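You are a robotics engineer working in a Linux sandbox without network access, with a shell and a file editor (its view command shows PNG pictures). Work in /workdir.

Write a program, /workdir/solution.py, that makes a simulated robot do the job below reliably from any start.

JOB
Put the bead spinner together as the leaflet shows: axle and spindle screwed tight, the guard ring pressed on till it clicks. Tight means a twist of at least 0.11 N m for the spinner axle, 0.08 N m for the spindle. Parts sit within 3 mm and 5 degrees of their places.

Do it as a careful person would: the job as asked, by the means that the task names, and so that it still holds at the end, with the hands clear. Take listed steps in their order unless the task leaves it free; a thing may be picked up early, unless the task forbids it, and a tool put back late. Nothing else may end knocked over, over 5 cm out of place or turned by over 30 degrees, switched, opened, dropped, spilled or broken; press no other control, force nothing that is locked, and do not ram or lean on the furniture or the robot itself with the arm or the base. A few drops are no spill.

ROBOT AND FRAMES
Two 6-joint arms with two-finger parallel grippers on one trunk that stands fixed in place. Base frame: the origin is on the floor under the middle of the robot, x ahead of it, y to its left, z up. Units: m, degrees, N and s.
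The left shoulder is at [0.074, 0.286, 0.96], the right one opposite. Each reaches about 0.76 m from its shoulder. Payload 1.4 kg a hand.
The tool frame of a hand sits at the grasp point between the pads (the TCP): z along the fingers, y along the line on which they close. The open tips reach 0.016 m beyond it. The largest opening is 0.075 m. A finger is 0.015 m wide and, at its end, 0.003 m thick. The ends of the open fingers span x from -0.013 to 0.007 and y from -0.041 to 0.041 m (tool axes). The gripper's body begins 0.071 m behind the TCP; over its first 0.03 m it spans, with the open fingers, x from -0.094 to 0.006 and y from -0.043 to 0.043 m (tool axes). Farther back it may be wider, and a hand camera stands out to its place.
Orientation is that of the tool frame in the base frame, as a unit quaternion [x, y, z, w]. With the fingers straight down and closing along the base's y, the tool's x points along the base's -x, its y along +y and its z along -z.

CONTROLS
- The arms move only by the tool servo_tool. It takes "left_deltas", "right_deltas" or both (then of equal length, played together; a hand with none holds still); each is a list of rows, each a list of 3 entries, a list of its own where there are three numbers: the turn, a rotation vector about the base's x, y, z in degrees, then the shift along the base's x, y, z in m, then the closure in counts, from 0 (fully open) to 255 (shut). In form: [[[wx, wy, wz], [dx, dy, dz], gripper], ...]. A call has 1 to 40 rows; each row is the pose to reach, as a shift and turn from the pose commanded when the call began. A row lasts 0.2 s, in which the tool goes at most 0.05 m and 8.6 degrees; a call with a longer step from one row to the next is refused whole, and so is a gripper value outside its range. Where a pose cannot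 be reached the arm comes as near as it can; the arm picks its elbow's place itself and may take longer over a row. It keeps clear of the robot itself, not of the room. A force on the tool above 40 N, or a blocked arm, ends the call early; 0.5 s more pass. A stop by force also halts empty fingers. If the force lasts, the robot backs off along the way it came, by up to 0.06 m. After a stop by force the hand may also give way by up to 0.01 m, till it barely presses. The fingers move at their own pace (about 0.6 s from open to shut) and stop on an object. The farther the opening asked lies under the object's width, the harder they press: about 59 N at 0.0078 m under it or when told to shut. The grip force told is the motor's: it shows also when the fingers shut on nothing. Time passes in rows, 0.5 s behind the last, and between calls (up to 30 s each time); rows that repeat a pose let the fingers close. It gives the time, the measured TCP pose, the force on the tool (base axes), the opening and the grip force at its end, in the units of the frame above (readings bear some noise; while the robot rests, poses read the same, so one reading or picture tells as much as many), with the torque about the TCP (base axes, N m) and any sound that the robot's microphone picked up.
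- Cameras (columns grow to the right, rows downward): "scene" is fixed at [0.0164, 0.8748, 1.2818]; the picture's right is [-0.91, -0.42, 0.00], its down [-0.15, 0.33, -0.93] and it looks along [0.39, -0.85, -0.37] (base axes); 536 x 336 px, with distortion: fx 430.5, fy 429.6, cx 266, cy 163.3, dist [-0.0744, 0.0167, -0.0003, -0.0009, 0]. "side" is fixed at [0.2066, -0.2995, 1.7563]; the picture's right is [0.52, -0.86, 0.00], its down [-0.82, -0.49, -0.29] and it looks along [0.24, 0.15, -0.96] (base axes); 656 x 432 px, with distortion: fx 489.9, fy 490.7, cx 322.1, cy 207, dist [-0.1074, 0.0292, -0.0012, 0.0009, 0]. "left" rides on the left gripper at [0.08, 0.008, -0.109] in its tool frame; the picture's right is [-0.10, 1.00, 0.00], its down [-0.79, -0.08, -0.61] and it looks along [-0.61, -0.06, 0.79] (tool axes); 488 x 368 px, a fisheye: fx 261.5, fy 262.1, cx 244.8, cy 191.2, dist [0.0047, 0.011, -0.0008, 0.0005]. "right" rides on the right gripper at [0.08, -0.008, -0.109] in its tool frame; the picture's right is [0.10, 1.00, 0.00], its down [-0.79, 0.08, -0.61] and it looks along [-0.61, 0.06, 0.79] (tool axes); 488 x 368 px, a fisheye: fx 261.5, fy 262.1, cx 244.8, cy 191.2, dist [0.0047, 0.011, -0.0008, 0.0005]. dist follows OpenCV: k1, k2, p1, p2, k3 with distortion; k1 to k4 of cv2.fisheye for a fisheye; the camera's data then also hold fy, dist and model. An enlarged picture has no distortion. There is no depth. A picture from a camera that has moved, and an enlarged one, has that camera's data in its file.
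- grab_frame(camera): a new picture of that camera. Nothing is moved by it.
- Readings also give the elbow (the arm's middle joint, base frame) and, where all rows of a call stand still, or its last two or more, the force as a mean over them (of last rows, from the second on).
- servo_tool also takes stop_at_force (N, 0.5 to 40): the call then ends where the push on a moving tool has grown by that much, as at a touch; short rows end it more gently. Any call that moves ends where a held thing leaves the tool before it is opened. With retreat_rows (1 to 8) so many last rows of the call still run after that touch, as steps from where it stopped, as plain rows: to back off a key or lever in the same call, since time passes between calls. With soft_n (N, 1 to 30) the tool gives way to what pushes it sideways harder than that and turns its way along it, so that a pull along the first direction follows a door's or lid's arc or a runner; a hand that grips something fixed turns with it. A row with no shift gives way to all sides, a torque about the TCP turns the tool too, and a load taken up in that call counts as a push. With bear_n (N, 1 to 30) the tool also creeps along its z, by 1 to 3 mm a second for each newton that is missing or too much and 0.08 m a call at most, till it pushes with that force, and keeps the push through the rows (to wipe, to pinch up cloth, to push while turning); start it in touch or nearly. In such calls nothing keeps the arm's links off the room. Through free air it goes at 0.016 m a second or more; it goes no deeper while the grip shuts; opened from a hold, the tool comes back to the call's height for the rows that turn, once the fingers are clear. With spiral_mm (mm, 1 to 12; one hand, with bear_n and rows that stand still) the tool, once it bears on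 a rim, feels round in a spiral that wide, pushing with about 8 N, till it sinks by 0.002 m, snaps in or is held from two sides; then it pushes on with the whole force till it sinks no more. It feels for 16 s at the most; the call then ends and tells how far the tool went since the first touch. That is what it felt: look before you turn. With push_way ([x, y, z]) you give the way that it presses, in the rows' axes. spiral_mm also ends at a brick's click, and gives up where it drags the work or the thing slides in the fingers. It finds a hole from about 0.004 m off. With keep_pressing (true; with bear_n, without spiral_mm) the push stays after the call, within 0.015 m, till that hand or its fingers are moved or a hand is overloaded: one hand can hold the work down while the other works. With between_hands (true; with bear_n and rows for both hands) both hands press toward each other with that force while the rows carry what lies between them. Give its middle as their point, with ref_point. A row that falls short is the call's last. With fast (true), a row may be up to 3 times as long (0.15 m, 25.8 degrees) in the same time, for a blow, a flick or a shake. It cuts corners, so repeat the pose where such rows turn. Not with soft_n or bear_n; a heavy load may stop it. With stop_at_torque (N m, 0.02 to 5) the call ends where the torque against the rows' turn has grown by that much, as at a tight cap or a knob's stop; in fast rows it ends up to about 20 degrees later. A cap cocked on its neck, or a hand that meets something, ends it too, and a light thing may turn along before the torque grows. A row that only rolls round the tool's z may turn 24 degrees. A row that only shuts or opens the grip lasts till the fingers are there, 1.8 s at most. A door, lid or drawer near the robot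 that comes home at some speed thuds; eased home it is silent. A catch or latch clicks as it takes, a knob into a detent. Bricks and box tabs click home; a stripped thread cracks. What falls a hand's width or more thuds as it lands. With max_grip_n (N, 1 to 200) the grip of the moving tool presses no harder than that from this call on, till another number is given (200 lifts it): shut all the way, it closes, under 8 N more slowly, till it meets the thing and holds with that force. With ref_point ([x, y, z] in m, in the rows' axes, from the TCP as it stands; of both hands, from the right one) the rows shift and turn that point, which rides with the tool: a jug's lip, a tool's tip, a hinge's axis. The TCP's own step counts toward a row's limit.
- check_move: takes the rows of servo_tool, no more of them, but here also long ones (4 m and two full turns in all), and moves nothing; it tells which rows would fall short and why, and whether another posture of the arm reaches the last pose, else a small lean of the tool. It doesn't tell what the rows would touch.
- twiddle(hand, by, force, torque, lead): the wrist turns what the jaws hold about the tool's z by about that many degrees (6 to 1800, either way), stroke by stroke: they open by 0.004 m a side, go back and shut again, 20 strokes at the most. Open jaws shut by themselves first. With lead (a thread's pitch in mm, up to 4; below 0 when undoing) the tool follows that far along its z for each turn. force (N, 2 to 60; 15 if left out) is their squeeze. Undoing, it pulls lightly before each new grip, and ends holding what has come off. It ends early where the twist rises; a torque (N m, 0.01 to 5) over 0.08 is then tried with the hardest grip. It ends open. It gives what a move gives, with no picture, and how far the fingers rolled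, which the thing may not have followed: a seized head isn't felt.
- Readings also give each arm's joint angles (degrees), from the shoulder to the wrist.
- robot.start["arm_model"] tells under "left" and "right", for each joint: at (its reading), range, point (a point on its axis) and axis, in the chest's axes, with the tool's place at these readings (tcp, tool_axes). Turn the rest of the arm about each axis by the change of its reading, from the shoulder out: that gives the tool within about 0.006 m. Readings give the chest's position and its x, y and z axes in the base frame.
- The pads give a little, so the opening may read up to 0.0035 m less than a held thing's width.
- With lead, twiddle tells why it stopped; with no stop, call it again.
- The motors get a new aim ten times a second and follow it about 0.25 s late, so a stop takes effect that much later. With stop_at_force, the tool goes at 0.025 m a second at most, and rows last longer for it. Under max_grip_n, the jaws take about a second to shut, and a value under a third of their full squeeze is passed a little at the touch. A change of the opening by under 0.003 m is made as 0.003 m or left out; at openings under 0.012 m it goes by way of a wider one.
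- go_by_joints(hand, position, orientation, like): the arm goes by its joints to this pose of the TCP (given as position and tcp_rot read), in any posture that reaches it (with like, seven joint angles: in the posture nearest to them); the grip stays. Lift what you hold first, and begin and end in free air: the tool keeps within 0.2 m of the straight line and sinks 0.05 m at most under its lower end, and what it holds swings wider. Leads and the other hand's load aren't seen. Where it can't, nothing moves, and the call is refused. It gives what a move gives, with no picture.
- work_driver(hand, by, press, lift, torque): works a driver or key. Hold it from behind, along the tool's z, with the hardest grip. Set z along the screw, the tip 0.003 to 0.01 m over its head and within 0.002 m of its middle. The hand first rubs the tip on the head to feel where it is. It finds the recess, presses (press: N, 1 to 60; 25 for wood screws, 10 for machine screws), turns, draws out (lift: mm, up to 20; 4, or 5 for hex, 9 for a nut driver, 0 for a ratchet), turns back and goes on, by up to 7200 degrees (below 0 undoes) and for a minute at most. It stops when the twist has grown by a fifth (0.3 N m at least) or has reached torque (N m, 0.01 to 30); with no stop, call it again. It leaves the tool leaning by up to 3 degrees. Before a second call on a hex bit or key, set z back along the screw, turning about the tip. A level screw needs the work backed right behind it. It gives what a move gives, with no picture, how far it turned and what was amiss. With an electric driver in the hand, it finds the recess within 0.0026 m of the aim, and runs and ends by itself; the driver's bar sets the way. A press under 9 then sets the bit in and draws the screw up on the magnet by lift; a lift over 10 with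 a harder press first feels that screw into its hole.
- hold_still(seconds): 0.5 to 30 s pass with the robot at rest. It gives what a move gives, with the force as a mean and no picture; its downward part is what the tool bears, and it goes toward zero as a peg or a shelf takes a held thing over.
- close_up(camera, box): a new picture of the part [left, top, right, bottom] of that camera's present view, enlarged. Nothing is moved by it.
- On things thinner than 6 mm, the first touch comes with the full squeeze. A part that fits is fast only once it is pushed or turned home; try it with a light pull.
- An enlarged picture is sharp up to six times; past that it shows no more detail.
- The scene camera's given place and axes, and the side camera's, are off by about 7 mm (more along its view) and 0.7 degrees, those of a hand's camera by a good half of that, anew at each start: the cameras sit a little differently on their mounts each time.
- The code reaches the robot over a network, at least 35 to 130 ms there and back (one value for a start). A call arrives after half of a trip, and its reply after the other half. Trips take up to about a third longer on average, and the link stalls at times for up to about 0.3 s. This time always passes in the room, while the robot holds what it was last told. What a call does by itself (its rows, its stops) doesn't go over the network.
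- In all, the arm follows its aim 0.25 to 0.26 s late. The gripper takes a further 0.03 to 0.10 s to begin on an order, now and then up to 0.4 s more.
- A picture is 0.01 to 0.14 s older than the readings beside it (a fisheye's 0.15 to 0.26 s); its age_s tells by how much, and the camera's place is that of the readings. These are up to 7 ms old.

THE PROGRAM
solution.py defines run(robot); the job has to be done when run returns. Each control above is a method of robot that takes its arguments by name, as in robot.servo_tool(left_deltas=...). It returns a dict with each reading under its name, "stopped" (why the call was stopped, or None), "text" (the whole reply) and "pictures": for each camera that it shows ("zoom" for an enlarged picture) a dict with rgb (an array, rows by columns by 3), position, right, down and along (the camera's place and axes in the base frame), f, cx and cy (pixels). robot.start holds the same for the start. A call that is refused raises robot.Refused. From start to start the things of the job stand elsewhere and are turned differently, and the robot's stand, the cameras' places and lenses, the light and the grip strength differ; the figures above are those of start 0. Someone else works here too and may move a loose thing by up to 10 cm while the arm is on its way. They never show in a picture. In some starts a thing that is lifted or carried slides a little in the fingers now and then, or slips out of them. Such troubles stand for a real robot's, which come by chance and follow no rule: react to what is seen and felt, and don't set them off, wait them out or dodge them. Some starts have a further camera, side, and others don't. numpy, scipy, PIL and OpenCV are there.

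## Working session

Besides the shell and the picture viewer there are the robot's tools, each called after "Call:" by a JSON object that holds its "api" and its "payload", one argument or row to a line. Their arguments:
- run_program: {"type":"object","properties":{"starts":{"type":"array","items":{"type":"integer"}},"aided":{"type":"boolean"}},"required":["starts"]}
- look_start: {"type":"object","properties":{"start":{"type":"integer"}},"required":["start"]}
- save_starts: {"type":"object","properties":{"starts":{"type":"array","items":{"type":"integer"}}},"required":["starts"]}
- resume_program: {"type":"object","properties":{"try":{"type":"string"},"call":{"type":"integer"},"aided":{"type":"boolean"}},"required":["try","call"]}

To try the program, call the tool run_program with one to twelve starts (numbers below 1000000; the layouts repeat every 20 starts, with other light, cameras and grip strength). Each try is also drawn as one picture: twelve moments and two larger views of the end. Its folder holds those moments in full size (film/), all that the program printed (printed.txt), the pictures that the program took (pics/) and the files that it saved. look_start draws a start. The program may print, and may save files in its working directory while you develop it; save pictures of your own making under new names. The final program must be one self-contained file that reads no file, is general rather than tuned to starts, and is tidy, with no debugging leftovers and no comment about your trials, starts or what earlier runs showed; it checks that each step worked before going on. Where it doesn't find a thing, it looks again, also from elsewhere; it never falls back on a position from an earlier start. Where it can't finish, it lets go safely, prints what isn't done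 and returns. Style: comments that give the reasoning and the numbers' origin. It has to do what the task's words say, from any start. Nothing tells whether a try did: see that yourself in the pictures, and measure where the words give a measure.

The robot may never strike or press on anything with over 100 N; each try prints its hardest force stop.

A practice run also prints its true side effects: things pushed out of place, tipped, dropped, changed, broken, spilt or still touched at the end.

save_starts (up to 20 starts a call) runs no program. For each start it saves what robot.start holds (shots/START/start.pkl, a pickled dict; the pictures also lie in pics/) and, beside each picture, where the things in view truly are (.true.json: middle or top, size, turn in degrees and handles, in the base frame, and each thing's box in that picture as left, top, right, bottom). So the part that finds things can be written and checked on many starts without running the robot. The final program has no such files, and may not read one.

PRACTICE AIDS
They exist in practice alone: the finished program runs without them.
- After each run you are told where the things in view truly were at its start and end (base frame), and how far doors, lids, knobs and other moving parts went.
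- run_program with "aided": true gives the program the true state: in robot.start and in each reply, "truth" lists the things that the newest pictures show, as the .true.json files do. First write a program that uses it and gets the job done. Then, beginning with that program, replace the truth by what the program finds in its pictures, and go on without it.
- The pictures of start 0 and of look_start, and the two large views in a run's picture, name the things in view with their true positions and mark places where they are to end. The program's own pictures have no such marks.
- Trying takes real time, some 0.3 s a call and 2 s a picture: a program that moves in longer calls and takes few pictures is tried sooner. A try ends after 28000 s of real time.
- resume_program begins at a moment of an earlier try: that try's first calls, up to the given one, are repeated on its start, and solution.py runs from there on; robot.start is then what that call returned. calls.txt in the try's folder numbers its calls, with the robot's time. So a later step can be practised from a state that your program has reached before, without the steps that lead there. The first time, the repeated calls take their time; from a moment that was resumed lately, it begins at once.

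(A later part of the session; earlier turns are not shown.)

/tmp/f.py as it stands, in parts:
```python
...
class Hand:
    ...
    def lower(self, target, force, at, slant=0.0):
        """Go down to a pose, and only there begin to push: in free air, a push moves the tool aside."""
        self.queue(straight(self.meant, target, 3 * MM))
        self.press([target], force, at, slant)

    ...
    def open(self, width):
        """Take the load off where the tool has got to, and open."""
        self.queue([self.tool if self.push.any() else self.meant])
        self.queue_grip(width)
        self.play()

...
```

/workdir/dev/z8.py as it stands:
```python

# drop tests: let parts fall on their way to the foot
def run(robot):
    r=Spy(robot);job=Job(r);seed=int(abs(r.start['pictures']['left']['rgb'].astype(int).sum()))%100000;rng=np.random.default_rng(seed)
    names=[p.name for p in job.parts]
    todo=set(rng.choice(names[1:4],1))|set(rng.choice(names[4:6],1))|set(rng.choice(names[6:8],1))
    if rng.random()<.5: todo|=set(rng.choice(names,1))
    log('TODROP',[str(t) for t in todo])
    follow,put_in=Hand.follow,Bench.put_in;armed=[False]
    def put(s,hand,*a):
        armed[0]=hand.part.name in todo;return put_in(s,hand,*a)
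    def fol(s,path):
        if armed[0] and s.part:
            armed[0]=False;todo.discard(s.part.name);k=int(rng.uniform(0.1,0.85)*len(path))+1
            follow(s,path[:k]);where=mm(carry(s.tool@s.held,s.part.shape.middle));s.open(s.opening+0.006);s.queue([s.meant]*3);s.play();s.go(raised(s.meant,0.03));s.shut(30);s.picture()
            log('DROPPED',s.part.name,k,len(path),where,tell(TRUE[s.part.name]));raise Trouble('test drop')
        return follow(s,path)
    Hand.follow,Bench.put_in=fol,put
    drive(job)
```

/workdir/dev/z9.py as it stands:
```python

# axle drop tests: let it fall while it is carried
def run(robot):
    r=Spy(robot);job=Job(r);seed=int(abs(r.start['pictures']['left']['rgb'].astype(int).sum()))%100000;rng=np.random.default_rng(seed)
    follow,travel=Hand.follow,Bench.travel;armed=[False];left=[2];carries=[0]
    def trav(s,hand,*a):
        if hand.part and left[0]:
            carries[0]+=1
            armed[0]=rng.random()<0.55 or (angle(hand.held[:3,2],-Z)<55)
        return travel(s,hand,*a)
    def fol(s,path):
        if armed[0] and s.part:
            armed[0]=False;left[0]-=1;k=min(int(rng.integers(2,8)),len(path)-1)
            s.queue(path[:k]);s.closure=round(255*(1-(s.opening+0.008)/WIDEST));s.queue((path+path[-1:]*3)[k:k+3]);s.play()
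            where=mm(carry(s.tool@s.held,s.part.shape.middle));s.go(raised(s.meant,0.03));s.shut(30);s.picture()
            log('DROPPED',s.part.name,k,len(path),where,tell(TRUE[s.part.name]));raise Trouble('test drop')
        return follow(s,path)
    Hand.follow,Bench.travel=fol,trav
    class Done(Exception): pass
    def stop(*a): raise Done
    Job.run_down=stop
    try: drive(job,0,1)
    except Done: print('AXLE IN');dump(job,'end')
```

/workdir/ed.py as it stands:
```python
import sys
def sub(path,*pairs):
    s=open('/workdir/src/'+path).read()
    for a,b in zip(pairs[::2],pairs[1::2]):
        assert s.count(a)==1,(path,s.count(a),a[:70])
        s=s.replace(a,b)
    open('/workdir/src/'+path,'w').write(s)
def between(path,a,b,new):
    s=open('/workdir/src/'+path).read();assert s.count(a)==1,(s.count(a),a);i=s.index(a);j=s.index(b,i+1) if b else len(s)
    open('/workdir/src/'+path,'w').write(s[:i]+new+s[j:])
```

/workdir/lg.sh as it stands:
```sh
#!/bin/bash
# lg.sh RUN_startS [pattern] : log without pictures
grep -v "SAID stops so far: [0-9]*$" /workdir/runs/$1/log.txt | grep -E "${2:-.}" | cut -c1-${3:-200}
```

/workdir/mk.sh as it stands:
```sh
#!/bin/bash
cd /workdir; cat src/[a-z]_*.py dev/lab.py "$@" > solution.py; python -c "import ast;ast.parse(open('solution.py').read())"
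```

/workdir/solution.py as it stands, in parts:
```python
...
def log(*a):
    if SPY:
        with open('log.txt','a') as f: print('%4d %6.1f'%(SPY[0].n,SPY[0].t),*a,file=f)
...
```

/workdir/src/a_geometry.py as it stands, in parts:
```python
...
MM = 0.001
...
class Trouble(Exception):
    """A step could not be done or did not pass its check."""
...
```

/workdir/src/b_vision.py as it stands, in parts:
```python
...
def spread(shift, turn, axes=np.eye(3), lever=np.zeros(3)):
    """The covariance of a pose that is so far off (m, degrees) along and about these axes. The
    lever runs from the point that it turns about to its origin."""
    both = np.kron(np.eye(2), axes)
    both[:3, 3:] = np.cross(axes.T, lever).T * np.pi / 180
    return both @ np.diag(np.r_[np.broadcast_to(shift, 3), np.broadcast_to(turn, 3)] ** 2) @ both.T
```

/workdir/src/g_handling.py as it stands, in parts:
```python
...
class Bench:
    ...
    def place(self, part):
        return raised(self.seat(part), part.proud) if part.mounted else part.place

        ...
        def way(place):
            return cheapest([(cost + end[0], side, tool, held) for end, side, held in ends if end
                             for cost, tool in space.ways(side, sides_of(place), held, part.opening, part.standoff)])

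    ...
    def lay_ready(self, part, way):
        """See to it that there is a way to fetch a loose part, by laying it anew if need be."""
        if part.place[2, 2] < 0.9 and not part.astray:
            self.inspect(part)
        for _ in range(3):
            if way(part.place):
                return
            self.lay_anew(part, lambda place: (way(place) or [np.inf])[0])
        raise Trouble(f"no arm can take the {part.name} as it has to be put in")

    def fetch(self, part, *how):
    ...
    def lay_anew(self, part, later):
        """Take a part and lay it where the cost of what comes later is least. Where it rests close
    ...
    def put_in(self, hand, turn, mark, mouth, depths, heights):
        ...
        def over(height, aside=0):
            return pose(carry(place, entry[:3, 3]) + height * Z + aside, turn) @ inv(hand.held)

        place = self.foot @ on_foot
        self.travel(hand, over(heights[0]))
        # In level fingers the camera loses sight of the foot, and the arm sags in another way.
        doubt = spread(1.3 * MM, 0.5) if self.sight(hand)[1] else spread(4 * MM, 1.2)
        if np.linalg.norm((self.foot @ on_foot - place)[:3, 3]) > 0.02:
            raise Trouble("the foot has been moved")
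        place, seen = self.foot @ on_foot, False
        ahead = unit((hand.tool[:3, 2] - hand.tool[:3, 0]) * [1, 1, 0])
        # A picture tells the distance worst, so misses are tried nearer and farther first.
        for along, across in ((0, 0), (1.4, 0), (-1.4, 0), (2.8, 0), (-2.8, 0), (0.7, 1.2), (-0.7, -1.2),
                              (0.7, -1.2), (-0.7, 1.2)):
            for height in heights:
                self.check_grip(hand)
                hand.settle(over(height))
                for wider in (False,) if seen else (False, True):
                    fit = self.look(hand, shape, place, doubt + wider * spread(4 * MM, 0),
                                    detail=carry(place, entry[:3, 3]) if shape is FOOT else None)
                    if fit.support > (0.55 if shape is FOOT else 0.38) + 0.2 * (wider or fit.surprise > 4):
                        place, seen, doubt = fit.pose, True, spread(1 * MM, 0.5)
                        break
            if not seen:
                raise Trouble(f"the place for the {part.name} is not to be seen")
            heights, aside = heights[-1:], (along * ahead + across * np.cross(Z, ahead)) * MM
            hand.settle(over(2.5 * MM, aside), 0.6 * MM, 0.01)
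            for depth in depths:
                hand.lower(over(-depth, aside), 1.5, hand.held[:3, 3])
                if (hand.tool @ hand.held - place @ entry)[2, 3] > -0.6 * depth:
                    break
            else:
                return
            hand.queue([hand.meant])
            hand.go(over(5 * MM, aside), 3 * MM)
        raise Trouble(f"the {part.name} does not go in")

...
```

View /workdir/v/f207.png

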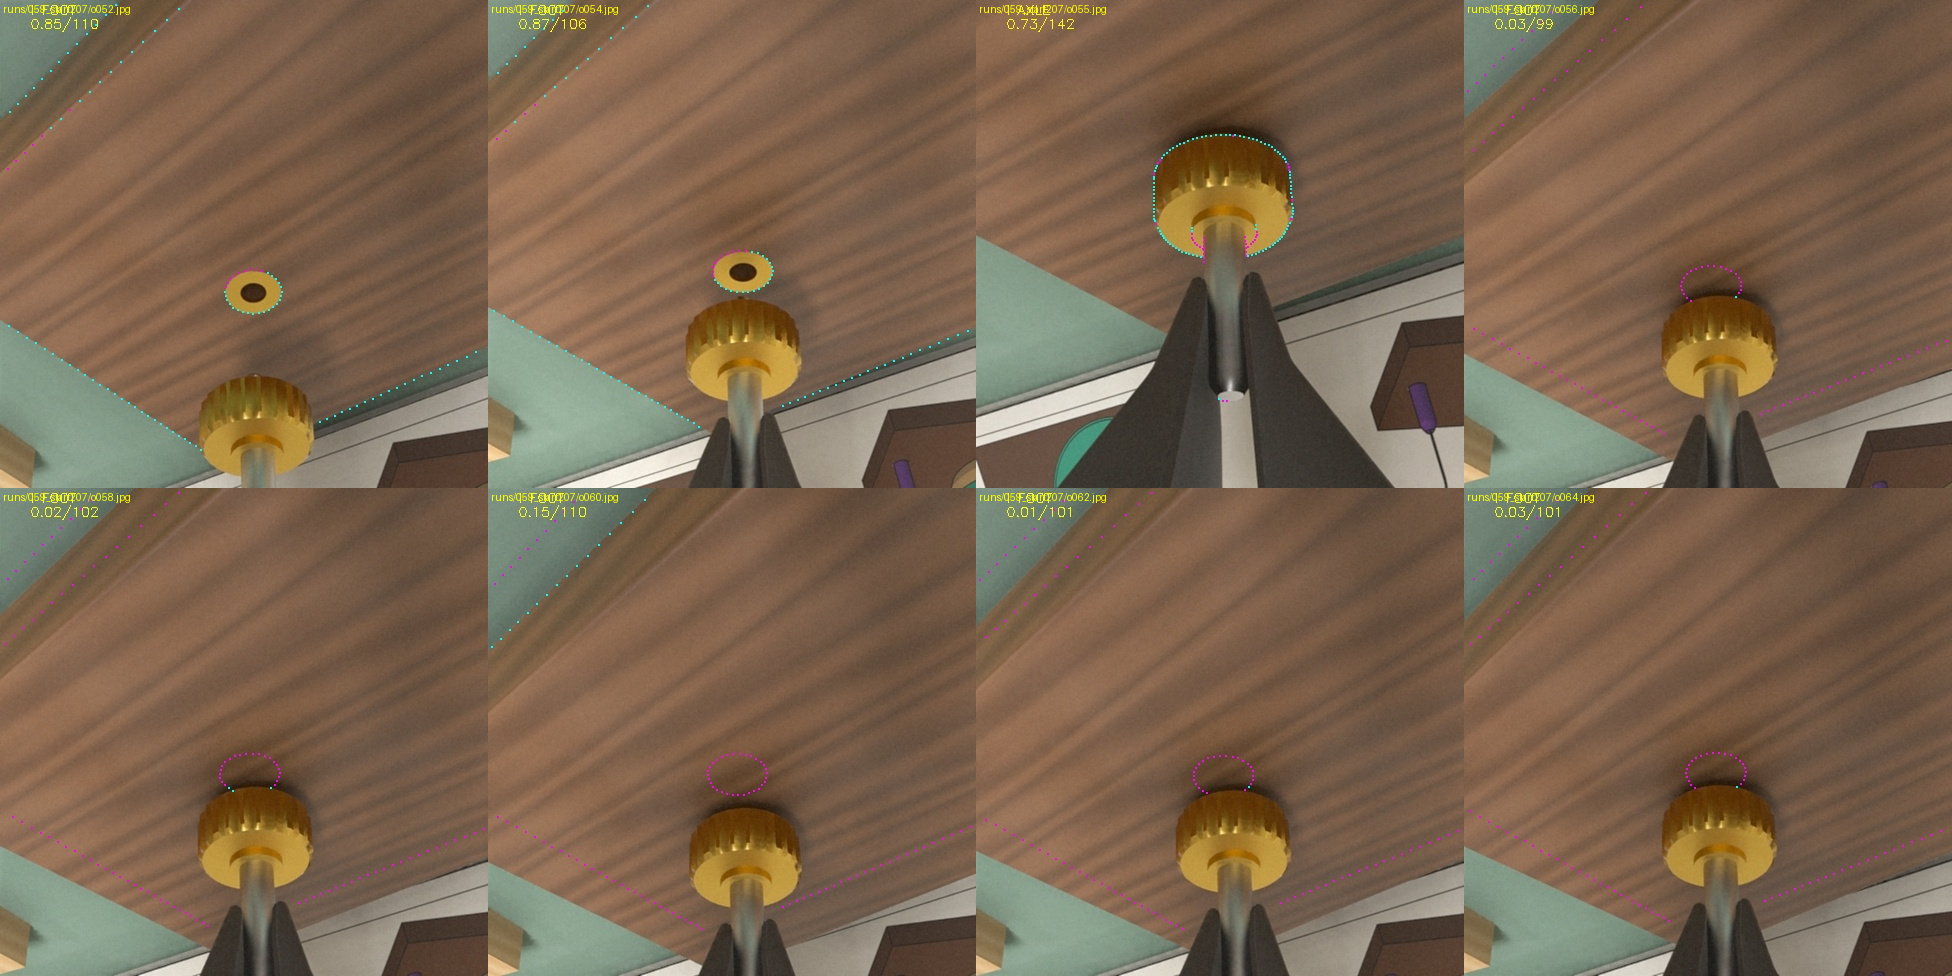

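```bash
cd /workdir && python - <<'EOF'
exec(open('/workdir/ed.py').read())
sub('g_handling.py',
"        place, seen = self.foot @ on_foot, False\n",
"        place, seen, aside = self.foot @ on_foot, False, None\n",
"""                raise Trouble(f"the place for the {part.name} is not to be seen")
""",
"""                raise Trouble(f"the place for the {part.name} is not to be seen")
            # A thread that had caught after all has taken the mark up with it, out of its place.
            if part.threaded and aside is not None and fit.support < 0.35:
                return hand.lower(over(-depths[-1], aside), 1.5, hand.held[:3, 3])
""")
EOF
sed -n '/def put_in/,/does not go in/p' src/g_handling.py | tail -n 32; cat runs/059_start207/calls.txt | sed -n 215,232p | cut -c1-150; ls runs/059_start207/*.pkl | grep job
```

```text
        if np.linalg.norm((self.foot @ on_foot - place)[:3, 3]) > 0.02:
            raise Trouble("the foot has been moved")
        place, seen, aside = self.foot @ on_foot, False, None
        ahead = unit((hand.tool[:3, 2] - hand.tool[:3, 0]) * [1, 1, 0])
        # A picture tells the distance worst, so misses are tried nearer and farther first.
        for along, across in ((0, 0), (1.4, 0), (-1.4, 0), (2.8, 0), (-2.8, 0), (0.7, 1.2), (-0.7, -1.2),
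                              (0.7, -1.2), (-0.7, 1.2)):
            for height in heights:
                self.check_grip(hand)
                hand.settle(over(height))
                for wider in (False,) if seen else (False, True):
                    fit = self.look(hand, shape, place, doubt + wider * spread(4 * MM, 0),
                                    detail=carry(place, entry[:3, 3]) if shape is FOOT else None)
                    if fit.support > (0.55 if shape is FOOT else 0.38) + 0.2 * (wider or fit.surprise > 4):
                        place, seen, doubt = fit.pose, True, spread(1 * MM, 0.5)
                        break
            if not seen:
                raise Trouble(f"the place for the {part.name} is not to be seen")
            # A thread that had caught after all has taken the mark up with it, out of its place.
            if part.threaded and aside is not None and fit.support < 0.35:
                return hand.lower(over(-depths[-1], aside), 1.5, hand.held[:3, 3])
            heights, aside = heights[-1:], (along * ahead + across * np.cross(Z, ahead)) * MM
            hand.settle(over(2.5 * MM, aside), 0.6 * MM, 0.01)
            for depth in depths:
                hand.lower(over(-depth, aside), 1.5, hand.held[:3, 3])
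                if (hand.tool @ hand.held - place @ entry)[2, 3] > -0.6 * depth:
                    break
            else:
                return
            hand.queue([hand.meant])
            hand.go(over(5 * MM, aside), 3 * MM)
        raise Trouble(f"the {part.name} does not go in")
215 454.7 s servo_tool
216 454.8 s close_up
217 455.8 s servo_tool
218 456.8 s servo_tool
219 457.7 s servo_tool
220 458.7 s servo_tool
221 460.2 s servo_tool
222 462.0 s servo_tool
223 462.1 s close_up
224 463.1 s servo_tool
225 464.0 s servo_tool
226 465.0 s servo_tool
227 465.9 s servo_tool
228 466.0 s close_up
229 467.0 s servo_tool
230 468.0 s servo_tool
231 468.9 s servo_tool
232 470.5 s servo_tool
runs/059_start207/job_0.pkl
runs/059_start207/job_1.pkl
runs/059_start207/job_end.pkl
```

```bash
cd /workdir && python - <<'EOF'
exec(open('/workdir/ed.py').read())
sub('g_handling.py',
"        place, seen, aside = self.foot @ on_foot, False, None\n",
"        place, seen, aside = self.foot @ on_foot, 0.0, None\n",
"place, seen, doubt = fit.pose, True, spread(1 * MM, 0.5)",
"place, seen, doubt = fit.pose, fit.support, spread(1 * MM, 0.5)",
"aside is not None and fit.support < 0.35:",
"aside is not None and fit.support < seen / 2:")
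EOF
./mk.sh dev/z9.py
```

```text
(no output)
```

Call:
{"api": "run_program", "payload": {
  "starts": [207,212,213,214,215,216,217,218],
  "aided": true
}}

```text
start 207: the program ran to its end; ended at 291 s after 139 calls; force stops 0; side effects: none; picture: runs/060_start207/film.png
truly, at the start (base frame, m): spinner foot middle [0.512, 0.094, 0.75], turned 95.0 degrees; ball bearing middle [0.437, -0.063, 0.768], turned 84.0 degrees; ball bearing middle [0.354, -0.054, 0.768], turned 84.0 degrees; spacer sleeve middle [0.395, -0.059, 0.773], turned 84.0 degrees; spinner bowl middle [0.518, 0.249, 0.77], turned 91.0 degrees; beading needle middle [0.524, -0.076, 0.796], turned 104.0 degrees; spinner axle middle [0.373, -0.147, 0.753], turned 137.0 degrees; guard ring middle [0.372, 0.268, 0.752], turned -113.0 degrees; spindle middle [0.365, 0.063, 0.75], turned 177.0 degrees; brake cheek middle [0.408, -0.395, 0.774], turned -87.0 degrees; seed bead dish middle [0.383, -0.52, 0.753], turned 90.0 degrees; brake cheek middle [0.408, -0.315, 0.774], turned -93.0 degrees; plain cheek middle [0.478, -0.395, 0.771], turned -94.0 degrees; plain cheek middle [0.478, -0.315, 0.771], turned -86.0 degrees; coil bridge middle [0.553, -0.385, 0.779], turned -3.0 degrees; frame board middle [0.508, -0.62, 0.785], turned -90.0 degrees
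truly, at the end (base frame, m): spinner foot middle [0.513, 0.094, 0.75], turned 95.0 degrees; ball bearing middle [0.437, -0.063, 0.768], turned 84.0 degrees; ball bearing middle [0.354, -0.054, 0.768], turned 84.0 degrees; spacer sleeve middle [0.396, -0.058, 0.773], turned 84.0 degrees; spinner bowl middle [0.518, 0.249, 0.77], turned 91.0 degrees; beading needle middle [0.524, -0.075, 0.796], turned 104.0 degrees; spinner axle middle [0.515, 0.071, 0.783], turned 14.0 degrees; guard ring middle [0.372, 0.268, 0.752], turned -113.0 degrees; spindle middle [0.365, 0.063, 0.75], turned 177.0 degrees; leaflet middle [0.699, 0.071, 0.873], turned -90.0 degrees; peg block middle [0.443, -0.063, 0.755], turned -96.0 degrees; brake cheek middle [0.408, -0.395, 0.774], turned -87.0 degrees; brake cheek middle [0.408, -0.315, 0.774], turned -93.0 degrees; seed bead dish middle [0.383, -0.52, 0.753], turned 90.0 degrees; plain cheek middle [0.478, -0.395, 0.771], turned -94.0 degrees; plain cheek middle [0.478, -0.315, 0.771], turned -86.0 degrees
Trouble: test drop
Trouble: test drop
AXLE IN

start 212: the program ran to its end; ended at 415 s after 232 calls; force stops 0; side effects: none; picture: runs/060_start212/film.png
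truly, at the start (base frame, m): spinner foot middle [0.568, 0.029, 0.75], turned -93.0 degrees; ball bearing middle [0.514, -0.125, 0.768], turned 90.0 degrees; ball bearing middle [0.43, -0.125, 0.768], turned 90.0 degrees; spacer sleeve middle [0.472, -0.125, 0.773], turned 90.0 degrees; spinner bowl middle [0.461, 0.234, 0.77], turned -180.0 degrees; beading needle middle [0.601, -0.128, 0.796], turned 110.0 degrees; spinner axle middle [0.48, -0.21, 0.753], turned 72.0 degrees; guard ring middle [0.423, 0.091, 0.752], turned -77.0 degrees; spindle middle [0.413, -0.042, 0.75], turned -163.0 degrees; brake cheek middle [0.458, -0.445, 0.774], turned -87.0 degrees; brake cheek middle [0.458, -0.365, 0.774], turned -93.0 degrees; seed bead dish middle [0.433, -0.57, 0.753], turned 90.0 degrees; plain cheek middle [0.528, -0.445, 0.771], turned -94.0 degrees; peg block middle [0.52, -0.125, 0.755], turned -90.0 degrees; plain cheek middle [0.528, -0.365, 0.771], turned -86.0 degrees; coil bridge middle [0.603, -0.435, 0.779], turned -3.0 degrees
truly, at the end (base frame, m): spinner foot middle [0.568, 0.029, 0.75], turned -94.0 degrees; ball bearing middle [0.514, -0.125, 0.768], turned 90.0 degrees; ball bearing middle [0.43, -0.125, 0.768], turned 90.0 degrees; spacer sleeve middle [0.472, -0.125, 0.773], turned 90.0 degrees; spinner bowl middle [0.461, 0.234, 0.77], turned -180.0 degrees; beading needle middle [0.601, -0.128, 0.796], turned 110.0 degrees; spinner axle middle [0.57, 0.052, 0.783], turned -178.0 degrees; guard ring middle [0.423, 0.091, 0.752], turned -77.0 degrees; spindle middle [0.413, -0.042, 0.75], turned -163.0 degrees; leaflet middle [0.743, -0.054, 0.873], turned -90.0 degrees; peg block middle [0.52, -0.125, 0.755], turned -90.0 degrees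; brake cheek middle [0.458, -0.445, 0.774], turned -87.0 degrees; brake cheek middle [0.458, -0.365, 0.774], turned -93.0 degrees; seed bead dish middle [0.433, -0.57, 0.753], turned 90.0 degrees; plain cheek middle [0.528, -0.445, 0.771], turned -94.0 degrees; plain cheek middle [0.528, -0.365, 0.771], turned -86.0 degrees
Trouble: test drop
Trouble: test drop
AXLE IN

start 213: the program ran to its end; ended at 416 s after 210 calls; force stops 0; side effects: none; picture: runs/060_start213/film.png
truly, at the start (base frame, m): spinner foot middle [0.513, -0.073, 0.75], turned -90.0 degrees; ball bearing middle [0.439, -0.205, 0.768], turned 84.0 degrees; ball bearing middle [0.356, -0.197, 0.768], turned 84.0 degrees; spacer sleeve middle [0.398, -0.201, 0.773], turned 84.0 degrees; spinner bowl middle [0.519, 0.103, 0.77], turned 96.0 degrees; beading needle middle [0.526, -0.217, 0.796], turned 104.0 degrees; spinner axle middle [0.481, -0.29, 0.753], turned -160.0 degrees; guard ring middle [0.387, 0.066, 0.752], turned 90.0 degrees; spindle middle [0.381, -0.051, 0.75], turned -176.0 degrees; peg block middle [0.445, -0.206, 0.755], turned -96.0 degrees; brake cheek middle [0.408, -0.465, 0.774], turned -93.0 degrees; plain cheek middle [0.478, -0.465, 0.771], turned -86.0 degrees; coil bridge middle [0.553, -0.425, 0.779], turned 3.0 degrees; brake cheek middle [0.408, -0.545, 0.774], turned -87.0 degrees; plain cheek middle [0.478, -0.545, 0.771], turned -94.0 degrees; leaflet middle [0.692, -0.091, 0.873], turned -90.0 degrees
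truly, at the end (base frame, m): spinner foot middle [0.513, -0.073, 0.75], turned -90.0 degrees; ball bearing middle [0.439, -0.205, 0.768], turned 84.0 degrees; ball bearing middle [0.356, -0.197, 0.768], turned 84.0 degrees; spacer sleeve middle [0.398, -0.201, 0.773], turned 84.0 degrees; spinner bowl middle [0.519, 0.103, 0.77], turned 96.0 degrees; beading needle middle [0.526, -0.217, 0.796], turned 104.0 degrees; spinner axle middle [0.513, -0.05, 0.783], turned -147.0 degrees; guard ring middle [0.387, 0.066, 0.752], turned 90.0 degrees; spindle middle [0.381, -0.051, 0.75], turned -176.0 degrees; leaflet middle [0.692, -0.091, 0.873], turned -90.0 degrees; peg block middle [0.445, -0.206, 0.755], turned -96.0 degrees; coil bridge middle [0.553, -0.425, 0.779], turned 3.0 degrees; plain cheek middle [0.478, -0.465, 0.771], turned -86.0 degrees; brake cheek middle [0.408, -0.465, 0.774], turned -93.0 degrees
Trouble: test drop
Trouble: test drop
Trouble: the axle is not where it should be
AXLE IN

start 214: the program ran to its end; ended at 349 s after 186 calls; force stops 0; side effects: none; picture: runs/060_start214/film.png
truly, at the start (base frame, m): spinner foot middle [0.514, -0.091, 0.75], turned -92.0 degrees; ball bearing middle [0.456, -0.277, 0.768], turned 86.0 degrees; ball bearing middle [0.372, -0.272, 0.768], turned 86.0 degrees; spacer sleeve middle [0.414, -0.274, 0.773], turned 86.0 degrees; spinner bowl middle [0.525, 0.126, 0.77], turned 86.0 degrees; beading needle middle [0.543, -0.285, 0.796], turned 106.0 degrees; spinner axle middle [0.364, -0.023, 0.753], turned 105.0 degrees; guard ring middle [0.385, 0.099, 0.752], turned -104.0 degrees; spindle middle [0.393, -0.138, 0.75], turned -78.0 degrees; peg block middle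 [0.462, -0.278, 0.755], turned -94.0 degrees; brake cheek middle [0.408, -0.465, 0.774], turned -93.0 degrees; plain cheek middle [0.478, -0.465, 0.771], turned -86.0 degrees; coil bridge middle [0.553, -0.425, 0.779], turned 3.0 degrees; brake cheek middle [0.408, -0.545, 0.774], turned -87.0 degrees; leaflet middle [0.692, -0.077, 0.873], turned -89.0 degrees; plain cheek middle [0.478, -0.545, 0.771], turned -94.0 degrees
truly, at the end (base frame, m): spinner foot middle [0.513, -0.091, 0.75], turned -93.0 degrees; ball bearing middle [0.456, -0.277, 0.768], turned 86.0 degrees; ball bearing middle [0.372, -0.272, 0.768], turned 86.0 degrees; spacer sleeve middle [0.414, -0.274, 0.773], turned 86.0 degrees; spinner bowl middle [0.525, 0.126, 0.77], turned 86.0 degrees; beading needle middle [0.543, -0.285, 0.796], turned 106.0 degrees; spinner axle middle [0.514, -0.068, 0.783], turned -153.0 degrees; guard ring middle [0.385, 0.099, 0.752], turned -104.0 degrees; spindle middle [0.393, -0.138, 0.75], turned -78.0 degrees; leaflet middle [0.692, -0.077, 0.873], turned -89.0 degrees; peg block middle [0.462, -0.278, 0.755], turned -94.0 degrees; coil bridge middle [0.553, -0.425, 0.779], turned 3.0 degrees; plain cheek middle [0.478, -0.465, 0.771], turned -86.0 degrees; brake cheek middle [0.408, -0.465, 0.774], turned -93.0 degrees
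Trouble: test drop
Trouble: test drop
AXLE IN

start 215: the program ran to its end; ended at 308 s after 164 calls; force stops 0; side effects: none; picture: runs/060_start215/film.png
truly, at the start (base frame, m): spinner foot middle [0.556, -0.039, 0.75], turned -87.0 degrees; ball bearing middle [0.49, -0.178, 0.768], turned 85.0 degrees; ball bearing middle [0.407, -0.17, 0.768], turned 85.0 degrees; spacer sleeve middle [0.448, -0.174, 0.773], turned 85.0 degrees; spinner bowl middle [0.562, 0.131, 0.77], turned 91.0 degrees; beading needle middle [0.577, -0.188, 0.796], turned 105.0 degrees; spinner axle middle [0.411, -0.084, 0.753], turned 62.0 degrees; guard ring middle [0.418, 0.151, 0.752], turned 127.0 degrees; spindle middle [0.411, 0.015, 0.75], turned 110.0 degrees; peg block middle [0.496, -0.178, 0.755], turned -95.0 degrees; brake cheek middle [0.458, -0.415, 0.774], turned -93.0 degrees; plain cheek middle [0.528, -0.415, 0.771], turned -86.0 degrees; coil bridge middle [0.603, -0.375, 0.779], turned 3.0 degrees; brake cheek middle [0.458, -0.495, 0.774], turned -87.0 degrees; plain cheek middle [0.528, -0.495, 0.771], turned -94.0 degrees; coil bridge middle [0.603, -0.485, 0.779], turned -3.0 degrees
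truly, at the end (base frame, m): spinner foot middle [0.556, -0.04, 0.75], turned -87.0 degrees; ball bearing middle [0.49, -0.178, 0.768], turned 85.0 degrees; ball bearing middle [0.407, -0.17, 0.768], turned 85.0 degrees; spacer sleeve middle [0.448, -0.174, 0.773], turned 85.0 degrees; spinner bowl middle [0.562, 0.131, 0.77], turned 91.0 degrees; beading needle middle [0.577, -0.188, 0.796], turned 105.0 degrees; spinner axle middle [0.554, -0.017, 0.783], turned 160.0 degrees; guard ring middle [0.418, 0.151, 0.752], turned 127.0 degrees; spindle middle [0.409, 0.015, 0.75], turned 167.0 degrees; leaflet middle [0.747, -0.02, 0.873], turned -90.0 degrees; peg block middle [0.496, -0.178, 0.755], turned -95.0 degrees; coil bridge middle [0.603, -0.375, 0.779], turned 3.0 degrees; plain cheek middle [0.528, -0.415, 0.771], turned -86.0 degrees; brake cheek middle [0.458, -0.415, 0.774], turned -93.0 degrees
Trouble: test drop
Trouble: test drop
AXLE IN

start 216: the program ran to its end; ended at 495 s after 236 calls; force stops 0; side effects: none; picture: runs/060_start216/film.png
truly, at the start (base frame, m): spinner foot middle [0.419, 0.041, 0.75], turned -90.0 degrees; ball bearing middle [0.367, -0.168, 0.768], turned 76.0 degrees; ball bearing middle [0.286, -0.148, 0.768], turned 76.0 degrees; spacer sleeve middle [0.327, -0.158, 0.773], turned 76.0 degrees; spinner bowl middle [0.42, 0.214, 0.77], turned 91.0 degrees; beading needle middle [0.452, -0.191, 0.796], turned 96.0 degrees; spinner axle middle [0.256, -0.023, 0.753], turned -172.0 degrees; guard ring middle [0.262, 0.081, 0.752], turned 101.0 degrees; spindle middle [0.304, 0.217, 0.75], turned -172.0 degrees; peg block middle [0.373, -0.169, 0.755], turned -104.0 degrees; leaflet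 middle [0.599, 0.064, 0.873], turned -91.0 degrees; brake cheek middle [0.308, -0.365, 0.774], turned -93.0 degrees; coil bridge middle [0.453, -0.325, 0.779], turned 3.0 degrees; plain cheek middle [0.378, -0.365, 0.771], turned -86.0 degrees; brake cheek middle [0.308, -0.445, 0.774], turned -87.0 degrees; plain cheek middle [0.378, -0.445, 0.771], turned -94.0 degrees
truly, at the end (base frame, m): spinner foot middle [0.418, 0.042, 0.75], turned -90.0 degrees; ball bearing middle [0.367, -0.168, 0.768], turned 76.0 degrees; ball bearing middle [0.286, -0.148, 0.768], turned 76.0 degrees; spacer sleeve middle [0.327, -0.158, 0.773], turned 76.0 degrees; spinner bowl middle [0.42, 0.214, 0.77], turned 91.0 degrees; beading needle middle [0.452, -0.191, 0.796], turned 96.0 degrees; spinner axle middle [0.418, 0.065, 0.783], turned 137.0 degrees; guard ring middle [0.262, 0.081, 0.752], turned 101.0 degrees; spindle middle [0.304, 0.217, 0.75], turned -172.0 degrees; leaflet middle [0.599, 0.064, 0.873], turned -91.0 degrees; brake cheek middle [0.308, -0.445, 0.774], turned -87.0 degrees; brake cheek middle [0.308, -0.365, 0.774], turned -93.0 degrees; plain cheek middle [0.378, -0.445, 0.771], turned -94.0 degrees; peg block middle [0.373, -0.169, 0.755], turned -104.0 degrees; plain cheek middle [0.378, -0.365, 0.771], turned -86.0 degrees; seed bead dish middle [0.283, -0.57, 0.753], turned 90.0 degrees
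Trouble: test drop
Trouble: no arm can take the axle as it has to be put in
Trouble: test drop
AXLE IN

start 217: the program ran to its end; ended at 382 s after 208 calls; force stops 0; side effects: none; picture: runs/060_start217/film.png
truly, at the start (base frame, m): spinner foot middle [0.554, -0.022, 0.75], turned -91.0 degrees; ball bearing middle [0.512, -0.18, 0.768], turned 90.0 degrees; ball bearing middle [0.428, -0.18, 0.768], turned 90.0 degrees; spacer sleeve middle [0.47, -0.18, 0.773], turned 90.0 degrees; spinner bowl middle [0.583, 0.138, 0.77], turned 93.0 degrees; beading needle middle [0.599, -0.182, 0.796], turned 110.0 degrees; spinner axle middle [0.488, -0.278, 0.753], turned 70.0 degrees; guard ring middle [0.413, 0.055, 0.752], turned 11.0 degrees; spindle middle [0.498, 0.22, 0.75], turned 101.0 degrees; peg block middle [0.518, -0.18, 0.755], turned -90.0 degrees; brake cheek middle [0.458, -0.415, 0.774], turned -93.0 degrees; plain cheek middle [0.528, -0.415, 0.771], turned -86.0 degrees; coil bridge middle [0.603, -0.375, 0.779], turned 3.0 degrees; brake cheek middle [0.458, -0.495, 0.774], turned -87.0 degrees; plain cheek middle [0.528, -0.495, 0.771], turned -94.0 degrees; coil bridge middle [0.603, -0.485, 0.779], turned -3.0 degrees
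truly, at the end (base frame, m): spinner foot middle [0.553, -0.021, 0.75], turned -90.0 degrees; ball bearing middle [0.512, -0.18, 0.768], turned 90.0 degrees; ball bearing middle [0.428, -0.18, 0.768], turned 90.0 degrees; spacer sleeve middle [0.47, -0.18, 0.773], turned 90.0 degrees; spinner bowl middle [0.583, 0.138, 0.77], turned 93.0 degrees; beading needle middle [0.599, -0.182, 0.796], turned 110.0 degrees; spinner axle middle [0.553, 0.002, 0.783], turned -156.0 degrees; guard ring middle [0.413, 0.055, 0.752], turned 11.0 degrees; spindle middle [0.498, 0.22, 0.75], turned 101.0 degrees; leaflet middle [0.747, -0.02, 0.873], turned -90.0 degrees; peg block middle [0.518, -0.18, 0.755], turned -90.0 degrees; brake cheek middle [0.458, -0.415, 0.774], turned -93.0 degrees; brake cheek middle [0.458, -0.495, 0.774], turned -87.0 degrees; plain cheek middle [0.528, -0.415, 0.771], turned -86.0 degrees; seed bead dish middle [0.433, -0.62, 0.753], turned 90.0 degrees; plain cheek middle [0.528, -0.495, 0.771], turned -94.0 degrees
Trouble: test drop
Trouble: test drop
AXLE IN

start 218: the program ran to its end; ended at 358 s after 179 calls; force stops 0; side effects: none; picture: runs/060_start218/film.png
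truly, at the start (base frame, m): spinner foot middle [0.476, 0.051, 0.75], turned -90.0 degrees; ball bearing middle [0.397, -0.133, 0.768], turned 82.0 degrees; ball bearing middle [0.314, -0.121, 0.768], turned 82.0 degrees; spacer sleeve middle [0.355, -0.127, 0.773], turned 82.0 degrees; spinner bowl middle [0.468, 0.225, 0.77], turned 106.0 degrees; beading needle middle [0.483, -0.147, 0.796], turned 102.0 degrees; spinner axle middle [0.393, -0.224, 0.753], turned -44.0 degrees; guard ring middle [0.335, 0.122, 0.752], turned 178.0 degrees; spindle middle [0.353, 0.008, 0.75], turned 82.0 degrees; peg block middle [0.403, -0.133, 0.755], turned -98.0 degrees; brake cheek middle [0.358, -0.365, 0.774], turned -93.0 degrees; plain cheek middle [0.428, -0.365, 0.771], turned -86.0 degrees; coil bridge middle [0.503, -0.325, 0.779], turned 3.0 degrees; brake cheek middle [0.358, -0.445, 0.774], turned -87.0 degrees; plain cheek middle [0.428, -0.445, 0.771], turned -94.0 degrees; coil bridge middle [0.503, -0.435, 0.779], turned -3.0 degrees
truly, at the end (base frame, m): spinner foot middle [0.476, 0.051, 0.75], turned -90.0 degrees; ball bearing middle [0.397, -0.133, 0.768], turned 82.0 degrees; ball bearing middle [0.314, -0.121, 0.768], turned 82.0 degrees; spacer sleeve middle [0.355, -0.127, 0.773], turned 82.0 degrees; spinner bowl middle [0.468, 0.225, 0.77], turned 106.0 degrees; beading needle middle [0.483, -0.147, 0.796], turned 102.0 degrees; spinner axle middle [0.476, 0.074, 0.783], turned -97.0 degrees; guard ring middle [0.335, 0.122, 0.752], turned 178.0 degrees; spindle middle [0.353, 0.008, 0.75], turned 82.0 degrees; leaflet middle [0.649, 0.037, 0.873], turned -89.0 degrees; peg block middle [0.403, -0.133, 0.755], turned -98.0 degrees;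 coil bridge middle [0.503, -0.325, 0.779], turned 3.0 degrees; plain cheek middle [0.428, -0.365, 0.771], turned -86.0 degrees
Trouble: test drop
Trouble: test drop
AXLE IN
```

```bash
cd /workdir; ./lg.sh 060_start216 "INSPECTED|AT |TROUBLE|DROPPED|FOUND|shut|press" 200 | head -n 50; ./lg.sh 060_start213 "INSPECTED|AT |TROUBLE|DROPPED|FOUND|shut|press| AXLE" 200 | tail -n 30
```

```text
  16   32.4 FOUND foot [424.   39.4] -90 rack [ 376.8 -170.7] axle (260, -22, 753, 164, 89) earing (288, -145, 771, 0, 0) sleeve (329, -156, 775, 0, 0) earing (370, -169, 771, 0, 0) bowl (426, 213, 76
  18   51.2 INSPECTED axle [258.3 -22.6 753. ] 169 89 T:r axle [0.256, -0.023] y-172 t90 z0.74
  25   65.9 AT axle right hd -10 lean 0 room 52 miss [ 0.4  0.8 -0.4]
  26   67.7 shut right 0.0248
  30   76.7 shut right 0.0
  31   76.7 DROPPED axle 7 22 [256.7 -62.2 791.5] T:r axle [0.245, -0.06] y-121 t105 z0.729
  31   76.7 TROUBLE test drop [('screw_in_axle', 1910), ('stand_axle_up', 1901), ('fetch', 1662), ('lay_ready', 1657), ('lay_anew', 1699), ('lay_down', 1704), ('trav', 2267), ('travel', 1405), ('fol',
  47  111.7 FOUND foot [423.   39.6] -90 rack [ 376.  -170.4] axle (246, -59, 746, -147, 105) earing (286, -146, 771, 0, 0) sleeve (326, -156, 775, 0, 0) earing (369, -170, 771, 0, 0) bowl (427, 213, 
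  49  133.7 INSPECTED axle [248.3 -59.8 750.1] -144 104 T:r axle [0.245, -0.06] y-121 t105 z0.729
  59  159.3 AT axle left hd 35 lean 5 room 30 miss [ 0.7  0.8 -0.1]
  60  161.3 shut left 0.0248
  64  173.8 press 1 short [-0.7 -0.6 -0.9]
  69  184.2 INSPECTED axle [313.7  10.4 750.1] 34 104 T:r axle [0.307, 0.014] y106 t105 z0.726
  76  198.3 AT axle left hd 34 lean 5 room 37 miss [ 0.4 -0.1 -0.5]
  77  200.2 shut left 0.0245
  82  210.3 press 1 short [-1.4  0.8  4.2]
  85  214.1 INSPECTED axle [288.  -37.2 750.1] -49 104 T:r axle [0.284, -0.029] y24 t105 z0.726
  93  235.6 AT axle right hd -49 lean 5 room 27 miss [-0.5 -0.5  0.1]
  94  237.6 shut right 0.0245
  98  245.1 press 1 short [0.8 1.2 1.4]
 101  248.9 INSPECTED axle [271.6 -38.9 750.1] -25 104 T:r axle [0.268, -0.039] y39 t105 z0.726
 101  248.9 TROUBLE no arm can take the axle as it has to be put in [('screw_in_axle', 1910), ('stand_axle_up', 1901), ('fetch', 1662), ('lay_ready', 1658)]
 104  258.4 INSPECTED axle [266.5 -34.  750.1] -30 104 T:r axle [0.268, -0.039] y39 t105 z0.726
 111  271.6 AT axle right hd -30 lean 25 room 45 miss [ 0.5 -0.4 -0.2]
 112  273.6 shut right 0.0066
 117  282.4 shut right 0.0
 118  282.4 DROPPED axle 7 20 [348.5 -38.9 830.9] T:r axle [0.357, -0.058] y54 t105 z0.725
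 118  282.4 TROUBLE test drop [('screw_in_axle', 1910), ('stand_axle_up', 1902), ('put_in', 1745), ('trav', 2267), ('travel', 1405), ('fol', 2273)]
 134  315.8 FOUND foot [424.   40.2] -90 rack [ 376.3 -170.7] axle (360, -58, 748, -23, 105) earing (288, -145, 772, 0, 0) sleeve (329, -155, 776, 0, 0) earing (369, -168, 772, 0, 0) bowl (427, 214, 7
 136  334.8 INSPECTED axle [359.8 -57.2 750.1] -19 104 T:r axle [0.357, -0.058] y54 t105 z0.725
 144  357.1 AT axle right hd -173 lean 19 room 4 miss [ 0.4  0.9 -0.4]
 145  358.9 shut right 0.0248
 149  372.7 press 1 short [ 0.5 -0.8 -0.9]
 152  376.5 INSPECTED axle [309.5 -59.1 750.1] 136 104 T:r axle [0.305, -0.057] y174 t105 z0.728
 159  391.0 AT axle right hd -43 lean 5 room 42 miss [-0.9 -0.7  0.3]
 160  392.8 shut right 0.0248
 164  399.8 press 1 short [-1.6 -2.  -1.8]
 167  403.4 INSPECTED axle [306.5 -63.4 750.1] 133 104 T:r axle [0.302, -0.061] y171 t105 z0.728
 174  417.1 AT axle right hd 133 lean 19 room 46 miss [-0.6  0.2 -0.9]
 175  419.1 shut right 0.0066
 196  442.6 press 1.5 short [-1.1 -1.3 -0.7]
 208  467.5 AT axle left hd -39 lean 30 room 74 miss [-0.  -0.1 -1.5]
 209  469.7 shut left 0.0066
 225  484.3 press 1.5 short [0.9 0.1 4.3]
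 232  491.1 press 1.5 short [-0.3  1.1 -0.8]
 103  255.6 TROUBLE the axle is not where it should be [('screw_in_axle', 1909), ('locate', 1821), ('new', 2210), ('inspect', 1499), ('lose', 1591)]
 118  286.3 FOUND foot [506.8 -70.9] -89 rack [ 441.3 -205.7] axle (418, -315, 748, -88, 105) earing (351, -199, 771, 0, 0) sleeve (394, -202, 776, 0, 0) earing (435, -205, 771, 0, 0) bowl (513, 104, 
 120  306.2 INSPECTED axle [ 410.1 -314.1  750.1] -89 104 T:r axle [0.418, -0.311] y-127 t105 z0.728
 124  315.9   o032 r AXLE 0.56/194 s0.8 [-0.3  2.  -1.7  0.1 -0.   3.4]
 126  317.7   o033 r AXLE 0.60/209 s0.6 [-0.1  0.5 -0.3  0.1  0.  -2.8]
 127  319.9 AT axle right hd -89 lean 5 room 38 miss [ 0.2 -0.5 -0.2]
 128  321.6 shut right 0.0244
 132  328.6 press 1 short [-0.1 -1.1 -0.1]
 135  332.4 INSPECTED axle [ 411.7 -303.   750.1] -87 104 T:r axle [0.418, -0.301] y-129 t105 z0.728
 139  337.4   o034 r AXLE 0.75/198 s1.0 [-1.5  0.1 -2.5  0.3  0.  -3.1]
 141  339.1   o035 r AXLE 0.73/218 s0.4 [ 0.4 -0.3 -0.5  0.1 -0.   0. ]
 142  341.3 AT axle right hd -87 lean 19 room 48 miss [-0.2 -0.4 -0.2]
 143  343.3 shut right 0.0067
 145  345.7   o036 r AXLE 0.78/150 s1.9 [ 1.3  0.9 -0.1 -0.6 -0.1 -0.2]
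 148  352.8   o038 r AXLE 0.80/152 s0.9 [-0.6 -0.1 -0.  -0.2 -0.4  0.1]
 152  355.1   o040 r AXLE 0.81/152 s0.4 [-0.3 -0.   0.  -0.  -0.2  0. ]
 160  363.2 press 1.5 short [-1.4 -1.1 -0.8]
 166  372.5   o042 r AXLE 0.63/156 s1.0 [ 2.  -2.1  2.1 -0.4 -0.1  0. ]
 169  375.2   o043 r AXLE 0.78/211 s0.6 [-0.4  0.3  0.2 -0.4 -0.3  0. ]
 170  377.4 AT axle right hd 0 lean 37 room 68 miss [0.  0.6 0. ]
 171  379.7 shut right 0.0067
 173  382.1   o044 r AXLE 0.76/158 s0.9 [-0.3  0.6  0.3  0.1  0.1  0. ]
 176  384.2   o046 r AXLE 0.75/157 s0.4 [ 0.2  0.2 -0.1  0.2 -0.4 -0. ]
 180  386.5   o048 r AXLE 0.74/158 s0.5 [ 0.5  0.4 -0.2  0.4 -0.3 -0. ]
 188  394.6 press 1.5 short [2.1 1.9 3.7]
 190  396.4   o050 r AXLE 0.80/158 s0.4 [ 0.4  0.1 -0.2  0.2 -0.4 -0. ]
 198  404.2 press 1.5 short [0.1 0.8 2.4]
 200  406.0   o052 r AXLE 0.81/158 s2.0 [-0.5  1.1  0.3  0.2 -0.8  0. ]
 206  411.8 press 1.5 short [0.7 1.1 1.4]
 210  415.5   o055 r AXLE 0.68/194 s1.2 [ 0.2  0.7 -1.4  0.1  0.8  0. ]
```

```bash
cd /workdir && ./lg.sh 060_start213 . 150 | tail -n 16; python - <<'EOF'
exec(open('/workdir/ed.py').read())
sub('g_handling.py',
"""        for _ in range(3):
            if way(part.place):
                return
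            self.lay_anew(part, lambda place: (way(place) or [np.inf])[0])
        raise Trouble(f"no arm can take the {part.name} as it has to be put in")
""",
"""        for tries_left in (3, 2, 1, 0):
            if way(part.place):
                return
            if not tries_left:
                raise Trouble(f"no arm can take the {part.name} as it has to be put in")
            self.lay_anew(part, lambda place: (way(place) or [np.inf])[0])
""")
EOF
cat > dev/fake.py <<'EOF'

FAKED=set()
def FAKE(part,mouth):
    key=(part.name,round(mouth[0],3))
    if part.threaded and mouth[0]<0 and key not in FAKED:
        FAKED.add(key);log('FAKED',part.name);return True
EOF
./mk.sh dev/fake.py dev/z8.py && sed -i 's/> -0.6 \* depth:/> -0.6 * depth or FAKE(part,mouth):/' solution.py && grep -n "FAKE(part" solution.py
```

```text
 175  384.2   o045 r sight 0.97/234 s1.4 [-0.   0.4  0.1 -0.3  0.1 -0.2]
 176  384.2   o046 r AXLE 0.75/157 s0.4 [ 0.2  0.2 -0.1  0.2 -0.4 -0. ]
 179  386.5   o047 r FOOT 0.97/117 s1.7 [ 1.2  0.9  0.3 -0.5 -0.1 -0.3]
 180  386.5   o048 r AXLE 0.74/158 s0.5 [ 0.5  0.4 -0.2  0.4 -0.3 -0. ]
 183  389.0   o049 r FOOT 0.92/116 s1.5 [ 0.8  0.3  1.   0.3 -0.1 -0.1]
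 188  394.6 press 1.5 short [2.1 1.9 3.7]
 190  396.4   o050 r AXLE 0.80/158 s0.4 [ 0.4  0.1 -0.2  0.2 -0.4 -0. ]
 193  398.5   o051 r FOOT 0.93/117 s1.9 [ 1.3 -0.7  1.1  0.1 -0.2 -0.1]
 198  404.2 press 1.5 short [0.1 0.8 2.4]
 200  406.0   o052 r AXLE 0.81/158 s2.0 [-0.5  1.1  0.3  0.2 -0.8  0. ]
 204  409.1   o053 r FOOT 0.91/114 s0.8 [ 0.6 -0.3  0.4  0.  -0.  -0. ]
 206  411.8 press 1.5 short [0.7 1.1 1.4]
 209  415.5   o054 r sight 0.90/161 s3.3 [-0.8 -0.7 -0.1 -0.  -1.1 -0.3]
 210  415.5   o055 r AXLE 0.68/194 s1.2 [ 0.2  0.7 -1.4  0.1  0.8  0. ]
 210  415.5 CONFIRMED axle T:r axle [0.513, -0.05] y-147 t0 z0.756 T:r foot [0.513, -0.073] y-90 t0 z0.74
 210  415.5 DUMP end
1774:                if (hand.tool @ hand.held - place @ entry)[2, 3] > -0.6 * depth or FAKE(part,mouth):
2261:def FAKE(part,mouth):
```

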